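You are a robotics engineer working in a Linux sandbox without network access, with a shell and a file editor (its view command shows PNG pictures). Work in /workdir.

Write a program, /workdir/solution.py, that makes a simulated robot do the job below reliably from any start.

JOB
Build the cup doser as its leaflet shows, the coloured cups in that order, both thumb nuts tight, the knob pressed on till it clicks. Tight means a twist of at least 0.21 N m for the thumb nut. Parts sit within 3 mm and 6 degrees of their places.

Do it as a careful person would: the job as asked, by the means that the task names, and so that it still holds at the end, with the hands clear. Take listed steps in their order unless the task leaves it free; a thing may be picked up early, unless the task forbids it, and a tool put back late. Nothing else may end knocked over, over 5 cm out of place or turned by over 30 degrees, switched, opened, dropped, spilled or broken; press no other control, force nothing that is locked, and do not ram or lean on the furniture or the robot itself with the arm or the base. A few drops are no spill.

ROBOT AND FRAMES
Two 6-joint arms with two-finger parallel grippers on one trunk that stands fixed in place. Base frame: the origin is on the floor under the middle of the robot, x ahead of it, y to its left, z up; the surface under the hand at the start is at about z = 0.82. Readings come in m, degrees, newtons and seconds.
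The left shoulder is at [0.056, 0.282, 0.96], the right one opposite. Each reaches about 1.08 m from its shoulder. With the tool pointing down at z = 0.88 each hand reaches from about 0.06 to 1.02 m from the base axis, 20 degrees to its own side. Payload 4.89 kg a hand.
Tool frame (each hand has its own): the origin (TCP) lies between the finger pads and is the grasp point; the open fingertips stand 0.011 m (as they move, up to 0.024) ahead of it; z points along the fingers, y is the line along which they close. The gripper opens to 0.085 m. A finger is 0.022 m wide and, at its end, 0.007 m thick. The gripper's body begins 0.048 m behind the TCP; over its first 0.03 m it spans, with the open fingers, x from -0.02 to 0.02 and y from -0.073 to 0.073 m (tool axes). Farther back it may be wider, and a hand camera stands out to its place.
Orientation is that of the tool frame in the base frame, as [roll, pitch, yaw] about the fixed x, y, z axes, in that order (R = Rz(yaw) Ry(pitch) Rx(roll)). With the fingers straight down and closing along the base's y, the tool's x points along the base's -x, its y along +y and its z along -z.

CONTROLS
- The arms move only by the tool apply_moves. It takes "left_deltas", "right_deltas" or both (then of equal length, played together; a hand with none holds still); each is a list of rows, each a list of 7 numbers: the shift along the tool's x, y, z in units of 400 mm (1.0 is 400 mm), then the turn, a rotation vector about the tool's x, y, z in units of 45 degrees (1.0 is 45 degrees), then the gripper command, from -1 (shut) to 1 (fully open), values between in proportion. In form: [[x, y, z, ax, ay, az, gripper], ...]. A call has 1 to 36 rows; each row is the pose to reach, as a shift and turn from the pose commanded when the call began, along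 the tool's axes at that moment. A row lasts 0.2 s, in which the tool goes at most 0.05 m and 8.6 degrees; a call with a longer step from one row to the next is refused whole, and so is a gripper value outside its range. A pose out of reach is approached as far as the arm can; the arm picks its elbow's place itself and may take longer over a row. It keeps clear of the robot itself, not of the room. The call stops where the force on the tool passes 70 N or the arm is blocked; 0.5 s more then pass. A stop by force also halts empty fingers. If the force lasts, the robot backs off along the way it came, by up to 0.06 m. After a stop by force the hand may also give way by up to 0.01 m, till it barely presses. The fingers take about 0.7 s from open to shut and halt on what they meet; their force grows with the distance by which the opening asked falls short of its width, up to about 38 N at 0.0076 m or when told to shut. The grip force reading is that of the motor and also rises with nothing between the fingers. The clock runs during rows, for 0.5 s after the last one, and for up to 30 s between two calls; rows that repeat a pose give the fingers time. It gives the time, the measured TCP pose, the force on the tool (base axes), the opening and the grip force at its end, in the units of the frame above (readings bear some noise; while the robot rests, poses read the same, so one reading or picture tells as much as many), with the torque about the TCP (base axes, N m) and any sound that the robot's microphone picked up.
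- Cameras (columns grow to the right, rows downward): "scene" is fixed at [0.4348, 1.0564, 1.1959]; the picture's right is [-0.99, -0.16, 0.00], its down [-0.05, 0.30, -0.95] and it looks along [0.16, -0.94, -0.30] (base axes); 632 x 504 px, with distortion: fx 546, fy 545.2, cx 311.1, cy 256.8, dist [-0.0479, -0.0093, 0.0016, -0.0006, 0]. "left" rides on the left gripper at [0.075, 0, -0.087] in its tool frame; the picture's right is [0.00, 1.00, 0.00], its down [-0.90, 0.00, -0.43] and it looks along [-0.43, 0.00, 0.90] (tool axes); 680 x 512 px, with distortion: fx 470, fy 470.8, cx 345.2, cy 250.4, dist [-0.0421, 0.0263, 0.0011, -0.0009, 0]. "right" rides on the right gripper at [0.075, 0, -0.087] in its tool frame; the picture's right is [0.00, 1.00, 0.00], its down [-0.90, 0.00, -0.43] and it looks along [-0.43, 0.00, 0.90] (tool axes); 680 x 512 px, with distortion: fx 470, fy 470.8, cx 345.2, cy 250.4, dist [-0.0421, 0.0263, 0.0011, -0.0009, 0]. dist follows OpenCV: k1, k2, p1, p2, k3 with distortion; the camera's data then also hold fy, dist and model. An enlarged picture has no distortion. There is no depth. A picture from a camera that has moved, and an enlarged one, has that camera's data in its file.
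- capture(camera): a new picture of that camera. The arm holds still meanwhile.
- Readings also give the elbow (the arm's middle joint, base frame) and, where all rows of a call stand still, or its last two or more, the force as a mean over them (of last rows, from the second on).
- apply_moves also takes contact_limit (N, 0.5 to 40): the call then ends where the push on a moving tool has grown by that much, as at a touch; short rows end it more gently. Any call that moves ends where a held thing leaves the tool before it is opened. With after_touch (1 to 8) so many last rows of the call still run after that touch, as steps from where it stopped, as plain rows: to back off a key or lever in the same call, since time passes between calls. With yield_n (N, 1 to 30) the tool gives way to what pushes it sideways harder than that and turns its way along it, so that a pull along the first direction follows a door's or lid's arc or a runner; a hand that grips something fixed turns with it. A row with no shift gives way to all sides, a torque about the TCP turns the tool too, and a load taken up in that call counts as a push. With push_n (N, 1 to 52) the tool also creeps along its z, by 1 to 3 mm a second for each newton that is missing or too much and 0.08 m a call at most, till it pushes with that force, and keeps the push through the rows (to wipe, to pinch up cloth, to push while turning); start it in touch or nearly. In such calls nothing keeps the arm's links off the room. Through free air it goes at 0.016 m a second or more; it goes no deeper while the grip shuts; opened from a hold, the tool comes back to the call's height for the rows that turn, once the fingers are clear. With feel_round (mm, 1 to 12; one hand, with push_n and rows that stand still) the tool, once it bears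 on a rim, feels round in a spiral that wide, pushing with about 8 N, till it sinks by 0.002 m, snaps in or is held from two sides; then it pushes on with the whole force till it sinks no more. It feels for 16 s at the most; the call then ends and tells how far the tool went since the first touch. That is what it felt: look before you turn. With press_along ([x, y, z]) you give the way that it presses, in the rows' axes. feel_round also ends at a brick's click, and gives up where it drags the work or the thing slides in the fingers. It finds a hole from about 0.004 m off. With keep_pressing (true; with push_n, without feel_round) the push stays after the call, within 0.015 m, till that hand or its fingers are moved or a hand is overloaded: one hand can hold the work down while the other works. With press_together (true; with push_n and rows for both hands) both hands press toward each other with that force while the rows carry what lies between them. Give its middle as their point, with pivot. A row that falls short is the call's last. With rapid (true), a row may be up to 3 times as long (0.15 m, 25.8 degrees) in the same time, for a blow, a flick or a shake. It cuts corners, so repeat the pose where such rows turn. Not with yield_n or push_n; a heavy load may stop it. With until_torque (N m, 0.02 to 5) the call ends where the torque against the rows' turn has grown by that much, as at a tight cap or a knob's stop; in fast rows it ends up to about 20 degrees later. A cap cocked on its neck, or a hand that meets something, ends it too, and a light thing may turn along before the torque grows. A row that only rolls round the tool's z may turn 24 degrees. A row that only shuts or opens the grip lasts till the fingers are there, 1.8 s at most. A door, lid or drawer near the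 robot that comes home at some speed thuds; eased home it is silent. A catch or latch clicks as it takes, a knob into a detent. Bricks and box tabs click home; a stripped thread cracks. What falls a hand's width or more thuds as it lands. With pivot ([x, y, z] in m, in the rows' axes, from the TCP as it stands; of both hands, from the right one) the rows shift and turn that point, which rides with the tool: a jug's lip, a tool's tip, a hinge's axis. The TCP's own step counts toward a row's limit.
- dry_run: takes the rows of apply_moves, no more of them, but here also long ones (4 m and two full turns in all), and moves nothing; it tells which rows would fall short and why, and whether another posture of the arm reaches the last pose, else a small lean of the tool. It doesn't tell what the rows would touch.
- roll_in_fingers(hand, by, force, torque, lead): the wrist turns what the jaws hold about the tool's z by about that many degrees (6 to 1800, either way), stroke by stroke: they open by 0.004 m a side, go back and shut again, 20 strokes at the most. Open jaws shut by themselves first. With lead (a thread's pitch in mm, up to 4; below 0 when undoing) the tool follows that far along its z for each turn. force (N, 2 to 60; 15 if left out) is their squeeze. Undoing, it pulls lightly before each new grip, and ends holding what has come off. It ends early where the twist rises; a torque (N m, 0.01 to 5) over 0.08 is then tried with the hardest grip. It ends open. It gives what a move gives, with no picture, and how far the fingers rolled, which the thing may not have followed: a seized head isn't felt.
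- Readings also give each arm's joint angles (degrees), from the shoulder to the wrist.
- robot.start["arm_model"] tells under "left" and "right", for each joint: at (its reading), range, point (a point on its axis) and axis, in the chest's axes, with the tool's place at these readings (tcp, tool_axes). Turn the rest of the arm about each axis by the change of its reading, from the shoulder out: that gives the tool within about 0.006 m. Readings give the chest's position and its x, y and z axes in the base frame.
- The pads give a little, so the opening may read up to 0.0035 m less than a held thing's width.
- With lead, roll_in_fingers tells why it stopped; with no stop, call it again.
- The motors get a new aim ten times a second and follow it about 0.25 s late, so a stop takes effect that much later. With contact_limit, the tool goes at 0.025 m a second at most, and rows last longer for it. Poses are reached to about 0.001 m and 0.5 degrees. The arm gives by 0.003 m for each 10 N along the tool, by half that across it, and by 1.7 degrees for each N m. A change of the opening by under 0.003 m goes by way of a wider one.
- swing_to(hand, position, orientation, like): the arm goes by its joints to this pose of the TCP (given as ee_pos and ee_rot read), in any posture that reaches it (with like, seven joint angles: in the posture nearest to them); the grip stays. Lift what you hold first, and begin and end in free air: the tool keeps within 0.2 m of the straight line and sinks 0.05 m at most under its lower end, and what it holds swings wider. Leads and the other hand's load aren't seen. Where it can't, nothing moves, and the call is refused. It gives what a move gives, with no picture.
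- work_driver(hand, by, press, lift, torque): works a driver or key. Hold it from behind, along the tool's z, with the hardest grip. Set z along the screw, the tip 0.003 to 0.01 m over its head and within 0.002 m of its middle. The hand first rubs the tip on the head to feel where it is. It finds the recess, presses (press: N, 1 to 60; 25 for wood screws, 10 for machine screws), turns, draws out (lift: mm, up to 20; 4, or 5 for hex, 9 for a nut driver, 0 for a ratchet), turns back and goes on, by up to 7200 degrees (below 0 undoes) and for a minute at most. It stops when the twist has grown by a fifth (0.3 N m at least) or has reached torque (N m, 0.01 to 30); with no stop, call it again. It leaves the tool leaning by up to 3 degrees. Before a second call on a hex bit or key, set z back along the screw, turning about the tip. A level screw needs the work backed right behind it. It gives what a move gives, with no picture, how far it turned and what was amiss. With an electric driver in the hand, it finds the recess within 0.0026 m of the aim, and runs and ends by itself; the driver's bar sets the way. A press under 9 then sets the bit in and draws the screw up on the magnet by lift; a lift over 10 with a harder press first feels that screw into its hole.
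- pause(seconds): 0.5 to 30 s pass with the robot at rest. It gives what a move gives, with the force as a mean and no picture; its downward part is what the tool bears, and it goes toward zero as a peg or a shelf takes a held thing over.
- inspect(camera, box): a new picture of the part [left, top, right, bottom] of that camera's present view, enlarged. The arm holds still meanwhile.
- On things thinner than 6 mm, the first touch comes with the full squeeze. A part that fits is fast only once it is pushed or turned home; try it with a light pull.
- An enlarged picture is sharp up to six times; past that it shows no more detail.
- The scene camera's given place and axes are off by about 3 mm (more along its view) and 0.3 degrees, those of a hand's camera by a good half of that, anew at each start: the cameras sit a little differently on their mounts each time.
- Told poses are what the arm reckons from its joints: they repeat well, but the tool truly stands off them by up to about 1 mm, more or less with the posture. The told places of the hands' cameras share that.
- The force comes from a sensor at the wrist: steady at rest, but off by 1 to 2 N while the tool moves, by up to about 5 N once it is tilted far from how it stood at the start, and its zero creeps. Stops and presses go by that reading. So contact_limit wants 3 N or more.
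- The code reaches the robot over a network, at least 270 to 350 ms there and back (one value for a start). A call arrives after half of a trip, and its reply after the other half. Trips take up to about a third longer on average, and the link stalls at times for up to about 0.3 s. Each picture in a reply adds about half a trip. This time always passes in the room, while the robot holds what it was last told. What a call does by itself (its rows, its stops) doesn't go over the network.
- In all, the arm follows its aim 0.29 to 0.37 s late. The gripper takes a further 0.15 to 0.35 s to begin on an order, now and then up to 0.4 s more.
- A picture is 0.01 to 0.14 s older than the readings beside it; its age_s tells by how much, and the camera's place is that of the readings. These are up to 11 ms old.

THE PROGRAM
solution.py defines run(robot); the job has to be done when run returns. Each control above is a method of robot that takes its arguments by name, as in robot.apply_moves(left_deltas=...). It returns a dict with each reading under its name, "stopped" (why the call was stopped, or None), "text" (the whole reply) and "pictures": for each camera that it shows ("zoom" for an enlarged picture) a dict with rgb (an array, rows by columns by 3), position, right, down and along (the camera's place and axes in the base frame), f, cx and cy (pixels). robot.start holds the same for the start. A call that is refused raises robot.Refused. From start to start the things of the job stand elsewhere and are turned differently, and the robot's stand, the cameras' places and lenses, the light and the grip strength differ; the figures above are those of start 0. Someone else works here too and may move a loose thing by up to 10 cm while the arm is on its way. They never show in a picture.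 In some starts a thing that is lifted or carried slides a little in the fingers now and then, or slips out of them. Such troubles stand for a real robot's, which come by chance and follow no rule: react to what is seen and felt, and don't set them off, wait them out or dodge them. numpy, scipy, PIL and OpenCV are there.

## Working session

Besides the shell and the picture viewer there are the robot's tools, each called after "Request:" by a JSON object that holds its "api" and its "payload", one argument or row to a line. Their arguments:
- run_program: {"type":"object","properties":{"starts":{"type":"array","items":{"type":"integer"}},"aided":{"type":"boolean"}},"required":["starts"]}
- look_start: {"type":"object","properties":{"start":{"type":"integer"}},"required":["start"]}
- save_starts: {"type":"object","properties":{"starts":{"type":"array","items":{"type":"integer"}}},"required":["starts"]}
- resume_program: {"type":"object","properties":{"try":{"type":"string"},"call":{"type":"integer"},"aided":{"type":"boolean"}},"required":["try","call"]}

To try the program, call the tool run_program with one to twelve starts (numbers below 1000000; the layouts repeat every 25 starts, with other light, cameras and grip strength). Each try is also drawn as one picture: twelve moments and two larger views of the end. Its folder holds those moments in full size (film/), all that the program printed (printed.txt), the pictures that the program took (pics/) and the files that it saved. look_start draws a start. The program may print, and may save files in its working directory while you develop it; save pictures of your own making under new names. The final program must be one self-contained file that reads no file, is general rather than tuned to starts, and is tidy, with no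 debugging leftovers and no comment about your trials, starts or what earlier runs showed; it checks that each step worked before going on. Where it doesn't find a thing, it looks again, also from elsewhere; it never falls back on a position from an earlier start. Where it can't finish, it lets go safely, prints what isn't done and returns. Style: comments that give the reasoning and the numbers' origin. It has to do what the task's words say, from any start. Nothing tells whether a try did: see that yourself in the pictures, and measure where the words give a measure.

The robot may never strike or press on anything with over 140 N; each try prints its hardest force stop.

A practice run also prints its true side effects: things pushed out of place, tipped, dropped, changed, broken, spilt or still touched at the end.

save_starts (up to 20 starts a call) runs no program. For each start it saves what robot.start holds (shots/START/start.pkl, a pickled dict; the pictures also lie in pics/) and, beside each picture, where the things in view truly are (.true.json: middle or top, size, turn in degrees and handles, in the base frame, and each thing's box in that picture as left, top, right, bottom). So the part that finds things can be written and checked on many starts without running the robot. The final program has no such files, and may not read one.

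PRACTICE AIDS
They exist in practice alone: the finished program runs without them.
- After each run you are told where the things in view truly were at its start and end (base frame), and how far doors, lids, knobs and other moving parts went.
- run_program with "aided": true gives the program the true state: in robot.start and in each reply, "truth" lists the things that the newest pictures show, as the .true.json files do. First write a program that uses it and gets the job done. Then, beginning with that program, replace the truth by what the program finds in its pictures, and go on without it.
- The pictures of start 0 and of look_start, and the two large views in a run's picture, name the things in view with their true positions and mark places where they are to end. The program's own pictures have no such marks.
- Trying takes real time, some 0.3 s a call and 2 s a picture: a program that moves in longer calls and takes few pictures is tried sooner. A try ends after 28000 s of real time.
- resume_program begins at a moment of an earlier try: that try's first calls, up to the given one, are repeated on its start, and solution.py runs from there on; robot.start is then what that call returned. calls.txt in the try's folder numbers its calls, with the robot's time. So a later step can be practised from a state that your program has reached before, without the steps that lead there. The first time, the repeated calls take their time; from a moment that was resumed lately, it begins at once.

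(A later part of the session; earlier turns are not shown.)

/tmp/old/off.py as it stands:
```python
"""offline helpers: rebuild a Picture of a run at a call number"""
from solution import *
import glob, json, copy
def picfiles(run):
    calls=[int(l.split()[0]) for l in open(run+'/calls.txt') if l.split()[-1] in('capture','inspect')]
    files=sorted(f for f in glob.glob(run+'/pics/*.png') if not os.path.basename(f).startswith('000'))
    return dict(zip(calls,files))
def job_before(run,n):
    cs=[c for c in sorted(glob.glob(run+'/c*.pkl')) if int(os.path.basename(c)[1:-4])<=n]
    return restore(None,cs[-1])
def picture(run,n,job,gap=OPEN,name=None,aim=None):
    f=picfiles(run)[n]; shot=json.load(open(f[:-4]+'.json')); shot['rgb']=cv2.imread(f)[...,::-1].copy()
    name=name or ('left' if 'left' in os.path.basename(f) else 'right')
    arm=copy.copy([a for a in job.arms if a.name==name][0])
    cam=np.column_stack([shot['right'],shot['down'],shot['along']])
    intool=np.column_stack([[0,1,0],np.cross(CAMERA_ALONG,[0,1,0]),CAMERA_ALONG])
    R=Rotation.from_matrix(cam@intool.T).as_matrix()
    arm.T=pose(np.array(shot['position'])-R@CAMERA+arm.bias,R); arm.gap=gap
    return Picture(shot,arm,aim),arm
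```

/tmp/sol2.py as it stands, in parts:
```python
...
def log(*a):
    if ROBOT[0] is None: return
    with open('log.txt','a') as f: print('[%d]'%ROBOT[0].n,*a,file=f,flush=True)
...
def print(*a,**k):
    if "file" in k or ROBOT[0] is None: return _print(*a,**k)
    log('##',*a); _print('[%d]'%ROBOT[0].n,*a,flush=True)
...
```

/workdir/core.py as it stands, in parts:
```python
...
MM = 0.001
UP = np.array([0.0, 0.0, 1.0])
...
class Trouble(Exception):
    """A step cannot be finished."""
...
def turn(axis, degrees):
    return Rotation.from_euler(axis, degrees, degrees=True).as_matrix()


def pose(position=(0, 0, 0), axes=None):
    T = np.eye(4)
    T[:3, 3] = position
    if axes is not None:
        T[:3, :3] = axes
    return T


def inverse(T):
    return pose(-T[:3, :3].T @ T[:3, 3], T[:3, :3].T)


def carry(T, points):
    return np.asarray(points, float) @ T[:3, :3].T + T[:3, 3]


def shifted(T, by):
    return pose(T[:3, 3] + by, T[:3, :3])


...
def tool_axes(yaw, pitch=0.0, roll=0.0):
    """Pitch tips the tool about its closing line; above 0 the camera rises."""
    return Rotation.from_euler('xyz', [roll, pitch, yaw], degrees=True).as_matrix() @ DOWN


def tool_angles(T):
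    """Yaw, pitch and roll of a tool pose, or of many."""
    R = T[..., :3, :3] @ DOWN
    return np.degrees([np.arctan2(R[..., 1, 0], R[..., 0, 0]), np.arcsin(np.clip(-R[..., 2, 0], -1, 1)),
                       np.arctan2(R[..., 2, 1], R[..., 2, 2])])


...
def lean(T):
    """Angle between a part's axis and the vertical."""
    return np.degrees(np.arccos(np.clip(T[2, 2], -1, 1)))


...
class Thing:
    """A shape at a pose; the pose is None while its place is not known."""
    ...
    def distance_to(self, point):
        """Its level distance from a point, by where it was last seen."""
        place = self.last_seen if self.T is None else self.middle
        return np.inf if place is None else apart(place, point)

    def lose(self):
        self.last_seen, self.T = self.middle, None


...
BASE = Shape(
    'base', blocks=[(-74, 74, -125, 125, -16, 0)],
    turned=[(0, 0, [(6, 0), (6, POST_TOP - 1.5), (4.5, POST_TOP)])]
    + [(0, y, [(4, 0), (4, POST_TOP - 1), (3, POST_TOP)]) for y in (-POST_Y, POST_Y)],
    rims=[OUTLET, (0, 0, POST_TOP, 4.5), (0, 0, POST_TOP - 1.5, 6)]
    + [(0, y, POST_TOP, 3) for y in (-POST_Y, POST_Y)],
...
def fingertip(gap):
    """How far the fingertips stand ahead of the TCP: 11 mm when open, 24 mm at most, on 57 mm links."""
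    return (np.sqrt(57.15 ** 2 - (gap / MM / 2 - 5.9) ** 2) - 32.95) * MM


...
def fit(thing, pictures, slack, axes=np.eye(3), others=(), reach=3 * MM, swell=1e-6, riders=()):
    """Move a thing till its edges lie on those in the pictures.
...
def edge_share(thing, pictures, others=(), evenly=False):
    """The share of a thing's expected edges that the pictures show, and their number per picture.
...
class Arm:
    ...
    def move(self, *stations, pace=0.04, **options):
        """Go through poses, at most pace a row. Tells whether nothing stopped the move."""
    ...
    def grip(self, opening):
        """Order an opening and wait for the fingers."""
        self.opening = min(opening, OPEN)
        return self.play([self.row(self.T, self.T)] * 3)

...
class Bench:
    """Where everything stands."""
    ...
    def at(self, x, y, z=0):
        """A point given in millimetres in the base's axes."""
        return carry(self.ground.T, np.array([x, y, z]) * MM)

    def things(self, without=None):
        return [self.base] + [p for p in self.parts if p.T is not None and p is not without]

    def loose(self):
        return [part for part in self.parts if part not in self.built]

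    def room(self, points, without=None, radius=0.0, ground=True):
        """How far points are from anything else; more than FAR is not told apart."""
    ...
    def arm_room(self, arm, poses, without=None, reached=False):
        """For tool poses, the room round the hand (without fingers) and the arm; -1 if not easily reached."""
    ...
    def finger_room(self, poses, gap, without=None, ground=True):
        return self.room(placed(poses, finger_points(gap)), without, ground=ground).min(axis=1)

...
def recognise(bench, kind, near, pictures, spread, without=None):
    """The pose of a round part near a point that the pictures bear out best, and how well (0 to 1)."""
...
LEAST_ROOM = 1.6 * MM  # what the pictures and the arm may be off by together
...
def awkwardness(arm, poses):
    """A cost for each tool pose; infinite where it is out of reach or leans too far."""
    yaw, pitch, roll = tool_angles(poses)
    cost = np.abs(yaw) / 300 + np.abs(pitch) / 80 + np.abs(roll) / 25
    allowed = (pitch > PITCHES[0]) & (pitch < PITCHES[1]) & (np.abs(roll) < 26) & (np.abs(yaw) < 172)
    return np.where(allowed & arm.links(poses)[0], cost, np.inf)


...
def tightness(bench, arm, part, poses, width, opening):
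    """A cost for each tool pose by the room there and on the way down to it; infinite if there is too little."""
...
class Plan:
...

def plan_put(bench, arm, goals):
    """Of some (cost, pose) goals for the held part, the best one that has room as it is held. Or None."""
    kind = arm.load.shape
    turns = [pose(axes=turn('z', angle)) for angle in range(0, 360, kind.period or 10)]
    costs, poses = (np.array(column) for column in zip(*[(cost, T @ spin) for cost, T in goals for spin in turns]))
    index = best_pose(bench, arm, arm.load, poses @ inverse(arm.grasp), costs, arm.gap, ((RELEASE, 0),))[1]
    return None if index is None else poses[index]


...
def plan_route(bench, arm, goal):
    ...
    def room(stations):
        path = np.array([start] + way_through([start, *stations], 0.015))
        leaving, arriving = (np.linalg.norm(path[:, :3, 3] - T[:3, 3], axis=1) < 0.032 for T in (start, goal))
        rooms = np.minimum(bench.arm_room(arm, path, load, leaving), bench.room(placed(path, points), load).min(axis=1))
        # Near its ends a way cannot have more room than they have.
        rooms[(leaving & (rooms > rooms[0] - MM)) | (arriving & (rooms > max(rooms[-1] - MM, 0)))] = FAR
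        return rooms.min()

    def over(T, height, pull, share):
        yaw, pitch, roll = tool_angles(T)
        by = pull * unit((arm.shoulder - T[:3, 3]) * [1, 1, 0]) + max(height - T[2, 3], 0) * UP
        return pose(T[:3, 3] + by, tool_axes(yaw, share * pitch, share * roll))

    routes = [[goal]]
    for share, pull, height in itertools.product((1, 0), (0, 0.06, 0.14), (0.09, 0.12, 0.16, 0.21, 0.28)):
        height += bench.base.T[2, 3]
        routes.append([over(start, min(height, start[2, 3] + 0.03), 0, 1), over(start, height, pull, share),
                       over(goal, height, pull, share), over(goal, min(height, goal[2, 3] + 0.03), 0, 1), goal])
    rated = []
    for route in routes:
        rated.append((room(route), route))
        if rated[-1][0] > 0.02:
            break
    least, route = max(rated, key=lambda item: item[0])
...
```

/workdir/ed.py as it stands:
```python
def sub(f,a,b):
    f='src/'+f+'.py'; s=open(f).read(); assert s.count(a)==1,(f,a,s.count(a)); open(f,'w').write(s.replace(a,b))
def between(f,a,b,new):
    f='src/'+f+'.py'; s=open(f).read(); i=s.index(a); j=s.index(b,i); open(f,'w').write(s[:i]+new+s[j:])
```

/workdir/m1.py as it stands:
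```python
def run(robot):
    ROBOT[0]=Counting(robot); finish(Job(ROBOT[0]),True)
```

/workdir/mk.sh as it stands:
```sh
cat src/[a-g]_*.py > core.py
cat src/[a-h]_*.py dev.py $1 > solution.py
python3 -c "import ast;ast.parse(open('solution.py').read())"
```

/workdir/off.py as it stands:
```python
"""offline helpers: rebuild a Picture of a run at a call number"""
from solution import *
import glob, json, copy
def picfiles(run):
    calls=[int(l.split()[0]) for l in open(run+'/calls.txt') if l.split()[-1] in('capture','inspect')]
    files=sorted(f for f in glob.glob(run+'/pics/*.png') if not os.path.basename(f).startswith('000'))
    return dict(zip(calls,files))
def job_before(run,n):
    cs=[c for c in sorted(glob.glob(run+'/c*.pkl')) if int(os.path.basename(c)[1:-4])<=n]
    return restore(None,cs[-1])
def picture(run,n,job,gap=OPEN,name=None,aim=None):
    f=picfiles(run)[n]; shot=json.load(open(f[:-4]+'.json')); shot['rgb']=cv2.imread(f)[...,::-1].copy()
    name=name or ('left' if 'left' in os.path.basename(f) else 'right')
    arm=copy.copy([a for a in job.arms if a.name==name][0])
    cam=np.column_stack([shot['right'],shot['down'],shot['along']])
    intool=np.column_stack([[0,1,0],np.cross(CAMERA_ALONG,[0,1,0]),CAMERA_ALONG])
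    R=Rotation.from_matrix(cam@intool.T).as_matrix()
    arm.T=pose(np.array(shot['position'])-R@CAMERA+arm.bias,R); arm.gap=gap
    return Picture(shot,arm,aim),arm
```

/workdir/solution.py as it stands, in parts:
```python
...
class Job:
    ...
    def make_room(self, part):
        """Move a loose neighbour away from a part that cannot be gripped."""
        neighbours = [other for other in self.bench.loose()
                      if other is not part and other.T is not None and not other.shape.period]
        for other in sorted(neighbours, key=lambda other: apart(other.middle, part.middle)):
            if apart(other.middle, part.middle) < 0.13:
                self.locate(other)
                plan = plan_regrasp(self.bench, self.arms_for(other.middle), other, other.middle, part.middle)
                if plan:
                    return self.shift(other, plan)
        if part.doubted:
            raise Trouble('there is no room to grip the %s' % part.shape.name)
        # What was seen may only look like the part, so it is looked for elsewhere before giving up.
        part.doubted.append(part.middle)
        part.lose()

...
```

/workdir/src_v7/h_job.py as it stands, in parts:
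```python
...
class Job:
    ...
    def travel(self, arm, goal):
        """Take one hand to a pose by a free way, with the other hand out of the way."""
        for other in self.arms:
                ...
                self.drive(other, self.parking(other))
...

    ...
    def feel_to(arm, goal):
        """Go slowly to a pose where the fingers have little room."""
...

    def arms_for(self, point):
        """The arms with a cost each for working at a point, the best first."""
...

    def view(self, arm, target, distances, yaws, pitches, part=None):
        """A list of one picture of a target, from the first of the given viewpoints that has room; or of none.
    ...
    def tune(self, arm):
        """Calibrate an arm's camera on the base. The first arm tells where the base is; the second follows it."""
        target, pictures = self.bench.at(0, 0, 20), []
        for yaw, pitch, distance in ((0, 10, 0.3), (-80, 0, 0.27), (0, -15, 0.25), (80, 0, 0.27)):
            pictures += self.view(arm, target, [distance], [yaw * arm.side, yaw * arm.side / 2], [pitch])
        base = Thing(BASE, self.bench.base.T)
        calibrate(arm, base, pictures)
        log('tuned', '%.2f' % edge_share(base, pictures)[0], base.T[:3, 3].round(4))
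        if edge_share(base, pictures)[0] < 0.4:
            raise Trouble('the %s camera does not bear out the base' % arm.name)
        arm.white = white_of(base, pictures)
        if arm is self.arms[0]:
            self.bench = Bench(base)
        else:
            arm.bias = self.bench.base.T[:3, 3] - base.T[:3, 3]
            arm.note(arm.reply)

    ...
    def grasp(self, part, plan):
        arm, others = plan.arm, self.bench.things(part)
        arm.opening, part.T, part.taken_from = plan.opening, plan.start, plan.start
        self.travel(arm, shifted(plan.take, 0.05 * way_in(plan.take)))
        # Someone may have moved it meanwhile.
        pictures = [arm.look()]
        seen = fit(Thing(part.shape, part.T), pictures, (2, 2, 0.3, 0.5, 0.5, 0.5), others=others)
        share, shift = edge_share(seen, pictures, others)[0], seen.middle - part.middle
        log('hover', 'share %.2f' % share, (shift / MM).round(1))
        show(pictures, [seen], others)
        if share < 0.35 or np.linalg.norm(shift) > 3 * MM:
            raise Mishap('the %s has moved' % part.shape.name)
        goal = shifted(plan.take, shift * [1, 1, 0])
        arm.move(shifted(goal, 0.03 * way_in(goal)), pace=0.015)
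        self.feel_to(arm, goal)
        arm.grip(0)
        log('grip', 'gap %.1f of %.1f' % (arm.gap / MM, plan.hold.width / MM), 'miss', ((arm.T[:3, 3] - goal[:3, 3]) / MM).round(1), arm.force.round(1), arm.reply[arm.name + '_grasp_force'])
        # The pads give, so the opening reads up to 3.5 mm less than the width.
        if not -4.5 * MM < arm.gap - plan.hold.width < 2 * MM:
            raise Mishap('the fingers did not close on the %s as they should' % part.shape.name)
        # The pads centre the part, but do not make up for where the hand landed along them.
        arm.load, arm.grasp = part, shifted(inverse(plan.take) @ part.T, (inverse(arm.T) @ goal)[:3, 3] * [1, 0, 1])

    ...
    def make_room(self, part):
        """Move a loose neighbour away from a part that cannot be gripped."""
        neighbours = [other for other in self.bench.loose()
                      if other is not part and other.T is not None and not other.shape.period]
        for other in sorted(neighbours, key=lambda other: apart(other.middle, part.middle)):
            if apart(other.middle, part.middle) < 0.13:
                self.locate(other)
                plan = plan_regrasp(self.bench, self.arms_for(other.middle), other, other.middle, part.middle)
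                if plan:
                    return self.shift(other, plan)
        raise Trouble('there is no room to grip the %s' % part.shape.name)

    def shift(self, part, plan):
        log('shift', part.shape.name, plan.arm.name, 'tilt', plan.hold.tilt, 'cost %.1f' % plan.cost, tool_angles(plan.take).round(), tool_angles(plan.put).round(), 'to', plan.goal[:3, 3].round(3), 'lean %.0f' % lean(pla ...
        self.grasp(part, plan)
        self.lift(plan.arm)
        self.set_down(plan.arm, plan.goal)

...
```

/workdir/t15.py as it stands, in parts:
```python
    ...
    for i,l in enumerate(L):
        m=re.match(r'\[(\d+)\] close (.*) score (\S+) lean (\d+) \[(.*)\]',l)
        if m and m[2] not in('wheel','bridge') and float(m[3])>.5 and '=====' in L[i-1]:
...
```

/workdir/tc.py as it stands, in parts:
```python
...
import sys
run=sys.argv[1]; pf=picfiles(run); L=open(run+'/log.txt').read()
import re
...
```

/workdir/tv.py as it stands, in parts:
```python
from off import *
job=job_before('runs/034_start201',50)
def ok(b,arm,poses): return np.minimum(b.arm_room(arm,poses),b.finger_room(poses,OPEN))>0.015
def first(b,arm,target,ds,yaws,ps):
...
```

View /tmp/m.png

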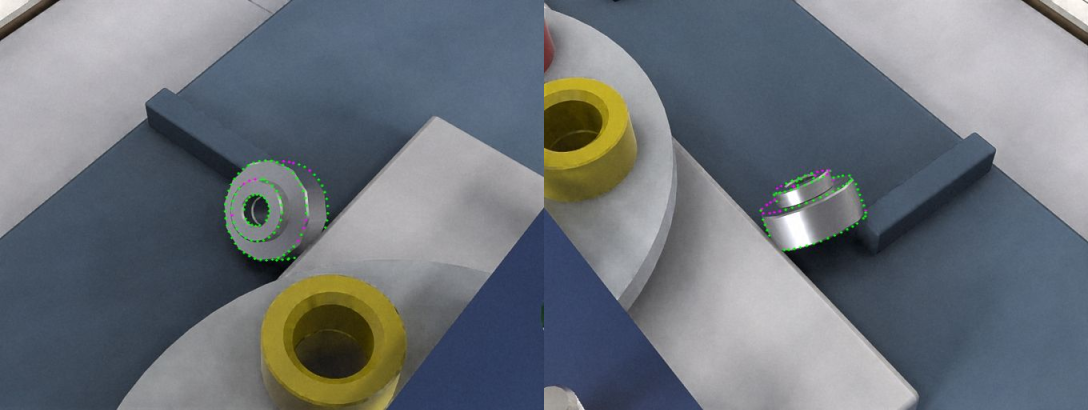

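```bash
cd /workdir && cat > /tmp/e6.py <<'EOF'
from ed import *
sub('h_job',"""            pictures += self.view(arm, target, [distance], [yaw * arm.side, yaw * arm.side / 2], [pitch])
""","""            # Only views from opposite sides pin the mount down, so near the end of its reach the hand leans for them.
            pictures += self.view(arm, target, (distance, 0.22), np.array([1, 0.5]) * yaw * arm.side,
                                  pitch + np.array([0, -12, 25, -24]))
""")
sub('g_plan',"""    for share, pull, height in itertools.product((1, 0), (0, 0.06, 0.14), (0.09, 0.12, 0.16, 0.21, 0.28)):
""","""    heights = (0.075, 0.09, 0.105, 0.12, 0.135, 0.15, 0.17, 0.21, 0.28)  # the lowest that is free will do
    for share, pull, height in itertools.product((1, 0), (0, 0.06, 0.14), heights):
""")
EOF
PYTHONPATH=. python3 /tmp/e6.py; sh mk.sh m1.py; python3 - <<'EOF'
from tv import *
for x in (0.57,0.67,0.72,0.75):
    for y in (-0.01,0.09,0.14,0.19):
        b=Bench(Thing(BASE,pose([x,y,0.847]))); arm=job.arms[1]
        print(x,y,[(r and (r[0],int(r[1]),int(r[2]))) for r in (first(b,arm,b.at(0,0,20),[d,.22],[yaw*arm.side,yaw*arm.side/2],p+np.array([0,-12,25,-24])) for yaw,p,d in ((0, 10, 0.3), (-80, 0, 0.27), (0, -15, 0.25), (80, 0, 0.27)))])
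import re
for run,n in (('034_start201',167),('034_start201',215),('018_start61',225),('018_start63',49),('027_start103',132),('027_start110',49),('027_start124',350),('031_start153',71),('031_start160',129),('031_start160',490),('034_start213',128)):
    run='runs/'+run; job=job_before(run,n); b=job.bench
    L=[l for l in open(run+'/log.txt') if ' close ' in l and int(l[1:l.index(']')])<=n][-1]; m=re.match(r'\[(\d+)\] close (.*) score (\S+) lean (\d+) \[(.*)\]',L); at=np.array(m[5].split(),float); k=int(m[1])
    part=min((p for p in b.loose() if p.shape.name==m[2]),key=lambda p:p.distance_to(at)); pf=picfiles(run); ns=[q for q in pf if q<=k][-2:]
    if not part.shape.period:
        part.T=max((recognise(b,part.shape,at,[picture(run,q,job,name=nm,aim=at)[0] for q in ns],4*MM,None if part.T is None else part) for nm in('left','right')),key=lambda r:r[1])[0].T
    p=[picture(run,n,job,gap=0.049)[0]]; o=b.things(part); out=[]
    for slack in ((2,2,.3,.5,.5,.5),(2,2,2,2,2,2),(3,3,3,3,3,3)):
        s=fit(Thing(part.shape,part.T),p,slack,others=o); out.append('%.2f %s'%(edge_share(s,p,o)[0],((s.middle-part.middle)/MM).round(1)))
    print(run[5:],n,m[2],out)
EOF
```

```text
0.57 -0.01 [(0.3, 0, 10), (0.27, 80, 0), (0.25, 0, -15), (0.27, -80, 0)]
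0.57 0.09 [(0.3, 0, 10), (0.27, 80, 0), (0.25, 0, -15), (0.27, -80, 0)]
0.57 0.14 [(0.3, 0, 10), (0.27, 80, 0), (0.25, 0, -15), (0.27, -80, 0)]
0.57 0.19 [(0.3, 0, 10), (0.27, 80, 0), (0.25, 0, -15), (0.27, -80, 0)]
0.67 -0.01 [(0.3, 0, 10), (0.27, 80, 0), (0.25, 0, -15), (0.27, -80, 0)]
0.67 0.09 [(0.3, 0, 10), (0.27, 80, 0), (0.25, 0, -15), (0.27, -80, 0)]
0.67 0.14 [(0.3, 0, -2), (0.27, 80, 0), (0.25, 0, -15), (0.27, -80, 0)]
0.67 0.19 [(0.3, 0, -2), (0.27, 80, 0), (0.25, 0, -15), (0.27, -80, 25)]
0.72 -0.01 [(0.3, 0, 10), (0.27, 80, 0), (0.25, 0, -15), (0.27, -80, 0)]
0.72 0.09 [(0.3, 0, -2), (0.27, 80, 0), (0.25, 0, -15), (0.27, -80, 0)]
0.72 0.14 [(0.3, 0, -2), (0.27, 80, 0), (0.25, 0, -15), (0.27, -80, 25)]
0.72 0.19 [(0.3, 0, -2), (0.27, 80, -12), (0.25, 0, -15), (0.27, -80, 25)]
0.75 -0.01 [(0.3, 0, 10), (0.27, 80, 0), (0.25, 0, -15), (0.27, -80, 0)]
0.75 0.09 [(0.3, 0, -2), (0.27, 80, 0), (0.25, 0, -15), (0.27, -80, 25)]
0.75 0.14 [(0.3, 0, -2), (0.27, 80, 0), (0.25, 0, -15), (0.27, -80, 25)]
0.75 0.19 [(0.3, 0, -14), (0.27, 80, -12), (0.25, 0, -15), (0.27, -80, 25)]
034_start201 167 green cup ['0.30 [-0.8  1.1 -0.1]', '0.39 [-0.9  1.7 -1.2]', '0.38 [-0.7  1.2  1.9]']
034_start201 215 green cup ['0.32 [-0.7  1.  -0. ]', '0.38 [-0.8  1.6 -1.6]', '0.39 [-0.9  1.7 -1.2]']
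018_start61 225 yellow cup ['0.04 [-0.2  0.6  0. ]', '0.04 [-0.1  0.5  0. ]', '0.06 [0.2 1.5 0.2]']
018_start63 49 collar ['0.07 [ 1.8 -0.3  0. ]', '0.07 [ 1.6 -0.3  0.4]', '0.07 [ 1.7 -0.4  0.3]']
027_start103 132 yellow cup ['0.06 [-0.7  0.2 -0. ]', '0.06 [-0.6  0.2 -0.3]', '0.06 [-0.7  0.1 -0.3]']
027_start110 49 collar ['0.02 [0.5 0.3 0. ]', '0.02 [0.5 0.2 0.2]', '0.03 [0.6 0.  0.3]']
027_start124 350 thumb nut ['0.05 [ 0.2 -1.5 -0. ]', '0.05 [ 0.1 -1.  -0.7]', '0.05 [ 0.2 -1.  -0.7]']
031_start153 71 wheel ['0.07 [ 0.2 -0.7  0.1]', '0.07 [-0.1 -0.9  0.2]', '0.07 [-0.1 -0.9  0. ]']
031_start160 129 green cup ['0.03 [ 0.4 -0.6  0. ]', '0.02 [ 1.  -0.3  0.5]', '0.06 [ 1.8 -0.1  1.2]']
031_start160 490 thumb nut ['0.38 [ 0.3 -0.2 -0. ]', '0.38 [-0.6 -0.3 -0.3]', '0.39 [-0.6 -1.1 -1.2]']
034_start213 128 yellow cup ['0.10 [-0.2 -1.3 -0. ]', '0.10 [-0.5 -1.3 -0.2]', '0.15 [-2.5 -1.7  0.3]']
```

```bash
cd /workdir && cat > /tmp/e7.py <<'EOF'
from ed import *
sub('g_plan',"heights = (0.075, 0.09,","heights = (0.09,")
sub('h_job',"""        # Someone may have moved it meanwhile.
""","""        # Someone may have moved it meanwhile; then only a tenth or so of its edges fit, by chance.
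""")
sub('h_job',"if share < 0.35 or np.linalg.norm(shift) > 3 * MM:","if share < 0.2 or np.linalg.norm(shift) > 3 * MM:")
sub('g_plan',"def plan_put(bench, arm, goals):",'''def plan_push(bench, arms, part):
    """An arm, and tool poses along which its shut fingertips push a part out of a corner. Or None."""
    options, strides = [], np.linspace(-part.shape.size - 14 * MM, 10 * MM, 8)[:, None]
    for angle in range(0, 360, 15):
        way = turn('z', angle)[:, 0]
        rooms = bench.room(part.middle + np.linspace(0, 0.03, 7)[:, None] * way, part, ground=False)
        if rooms.min() > rooms[0] - 3 * MM:
            for (cost, arm), spin, pitch, rise in itertools.product(
                    arms, range(0, 360, 90), range(-20, 61, 20), (-3 * MM, MM, 5 * MM)):
                axes = tool_axes(angle + spin, pitch)
                path = np.array([pose(tip - fingertip(0) * axes[:, 2], axes)
                                 for tip in part.middle + rise * UP + strides * way])
                # Best low down, towards the most room and away from the bench's front edge.
                options.append((cost + awkwardness(arm, path).max() + 150 * rise - 100 * rooms[-1] - way[0], arm, path))
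    for cost, arm, path in sorted(options, key=lambda option: option[0]):
        if (cost < np.inf and bench.finger_room(path, 0, part).min() > LEAST_ROOM
                and bench.arm_room(arm, path, part).min() > 3 * LEAST_ROOM
                and tightness(bench, arm, None, path[:1], 0, 0)[0] < np.inf):
            return arm, path
    return None


def plan_put(bench, arm, goals):''')
between('h_job',"        if part.doubted:\n","    def shift(self","""        # What was seen may only look like the part, so it is looked for elsewhere before it is touched.
        if part.doubted:
            self.push(part)
        else:
            part.doubted.append(part.middle)
        part.lose()

    def push(self, part):
        plan = plan_push(self.bench, self.arms_for(part.middle), part)
        if not plan:
            raise Trouble('there is no room to grip the %s' % part.shape.name)
        arm, path = plan
        log('push', part.shape.name, arm.name, tool_angles(path[0]).round(), ((path[-1] - path[0])[:3, 3] / MM).round())
        arm.grip(0)
        self.travel(arm, shifted(path[0], 0.05 * UP))
        self.feel_to(arm, path[0])
        arm.move(path[-1], pace=0.003, contact_limit=4)  # ample for a loose part, too little to shift the doser
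        log('pushed', arm.reply['stopped'], ((arm.T - path[0])[:3, 3] / MM).round())
        arm.move(path[0], shifted(path[0], 0.05 * UP), pace=0.01)

""")
sub('h_job','"""Move a loose neighbour away from a part that cannot be gripped."""','"""Move a loose neighbour away from a part that cannot be gripped, or else the part itself."""')
EOF
PYTHONPATH=. python3 /tmp/e7.py; sh mk.sh m1.py; ls runs/031_start168/c*.pkl | tail -2; tail -8 runs/031_start168/log.txt | cut -c1-150; python3 - <<'EOF'
from off import *
import time
for run,n in (('runs/034_start217',442),('runs/031_start168',9999)):
    job=job_before(run,n); b=job.bench; kind=job.todo[0].kind
    part=min((p for p in b.loose() if p.shape is kind),key=lambda p:p.distance_to(b.at(0,0)))
    print(kind.name,(carry(inverse(b.base.T),part.middle)/MM).round(),lean(part.T)); t=time.process_time()
    r=plan_push(b,job.arms_for(part.middle),part)
    print(time.process_time()-t, r and (r[0].name,tool_angles(r[1][0]).round(),[(carry(inverse(b.base.T),carry(T,[0,0,fingertip(0)]))/MM).round() for T in r[1][[0,-1]]]))
EOF
```

```text
runs/031_start168/c534.pkl
runs/031_start168/c689.pkl
[689] stock knob 0.81 [0.747 0.168 0.86 ] 172
[689] stock knob 0.04 [0.655 0.148 0.842] 116
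[689] stock knob 0.03 [0.653 0.203 0.837] 169
[689] stock knob 0.00 [0.663 0.186 0.837] 115
[689] stock knob 0.00 [0.782 0.202 0.846] 90
[689] ## Stopped: the knob is not to be found ['knob', 'feed throat']
[689] ===== stopped t=2102 cpu=486
[690] end t=2132 cpu=486 rss=380
thumb nut [ 90. -62.   0.] 132.44688873834764
0.586234029 ('right', array([-30.,  -0.,   0.]), [array([ 74., -88.,   5.]), array([ 95., -53.,   5.])])Traceback (most recent call last):
  File "<stdin>", line 6, in <module>
  File "/workdir/solution.py", line 243, in middle
    return carry(self.T, self.shape.middle)
  File "/workdir/solution.py", line 53, in carry
    return np.asarray(points, float) @ T[:3, :3].T + T[:3, 3]
                                       ~^^^^^^^^
TypeError: 'NoneType' object is not subscriptable
```

```bash
cd /workdir && cat m7.py && cat mk.sh && wc -l src/*.py && ls -d runs/* tries/* 2>/dev/null | tail -30
```

```text
# dev only: go on from the checkpoint of an earlier try that matches this moment
def run(robot):
    import glob
    def miss(f):
        st=pickle.load(open(f,'rb'))
        return sum(np.linalg.norm(a['T'][:3,3]-a['bias']-robot.start[a['name']+'_ee_pos']) for a in st['arms'])
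    f=min(glob.glob('/workdir/runs/%s*/c*.pkl'%FROM),key=lambda f:(round(miss(f),4),-int(f[-7:-4]))); print(f,miss(f))
    job=restore(robot,f)
    for a in job.arms: a.note(robot.start)
    job.todo=job.todo[:LIMIT]
    drops=re.findall(r'DROP (.*?) \d+ \[(.*)\]',open(os.path.dirname(f)+'/log.txt').read())
    if drops and drops[-1][0] in('feed throat','thumb nut','knob'):
        at=job.bench.at(*map(float,drops[-1][1].split())); p=min((p for p in job.bench.loose() if p.shape.name==drops[-1][0]),key=lambda p:p.distance_to(at) if p.last_seen is not None else 9); p.T,p.last_seen=None,at
    try:
        for panel in PANELS:
            for step in panel:
                if step in job.todo: checkpoint(job,step.kind.name); job.install(step,panel)
        print('ok')
    except Trouble as t: print('Stopped:',t)
    job.withdraw()
FROM,LIMIT='031',2
cat src/[a-g]_*.py > core.py
cat src/[a-h]_*.py dev.py $1 > solution.py
python3 -c "import ast;ast.parse(open('solution.py').read())"
   105 src/a_head.py
   222 src/b_shapes.py
   268 src/c_vision.py
   168 src/d_arm.py
    94 src/e_bench.py
   235 src/f_find.py
   262 src/g_plan.py
   663 src/h_job.py
    15 src/i_run.py
  2032 total
runs/031_start166
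runs/031_start168
runs/031_start170
runs/031_start171
runs/031_start173
runs/032_start168
runs/033_start175
runs/033_start176
runs/033_start177
runs/033_start178
runs/033_start179
runs/033_start180
runs/033_start181
runs/033_start182
runs/033_start183
runs/033_start184
runs/033_start185
runs/033_start186
runs/034_start201
runs/034_start202
runs/034_start205
runs/034_start206
runs/034_start208
runs/034_start211
runs/034_start213
runs/034_start214
runs/034_start215
runs/034_start217
runs/034_start219
runs/034_start222
```

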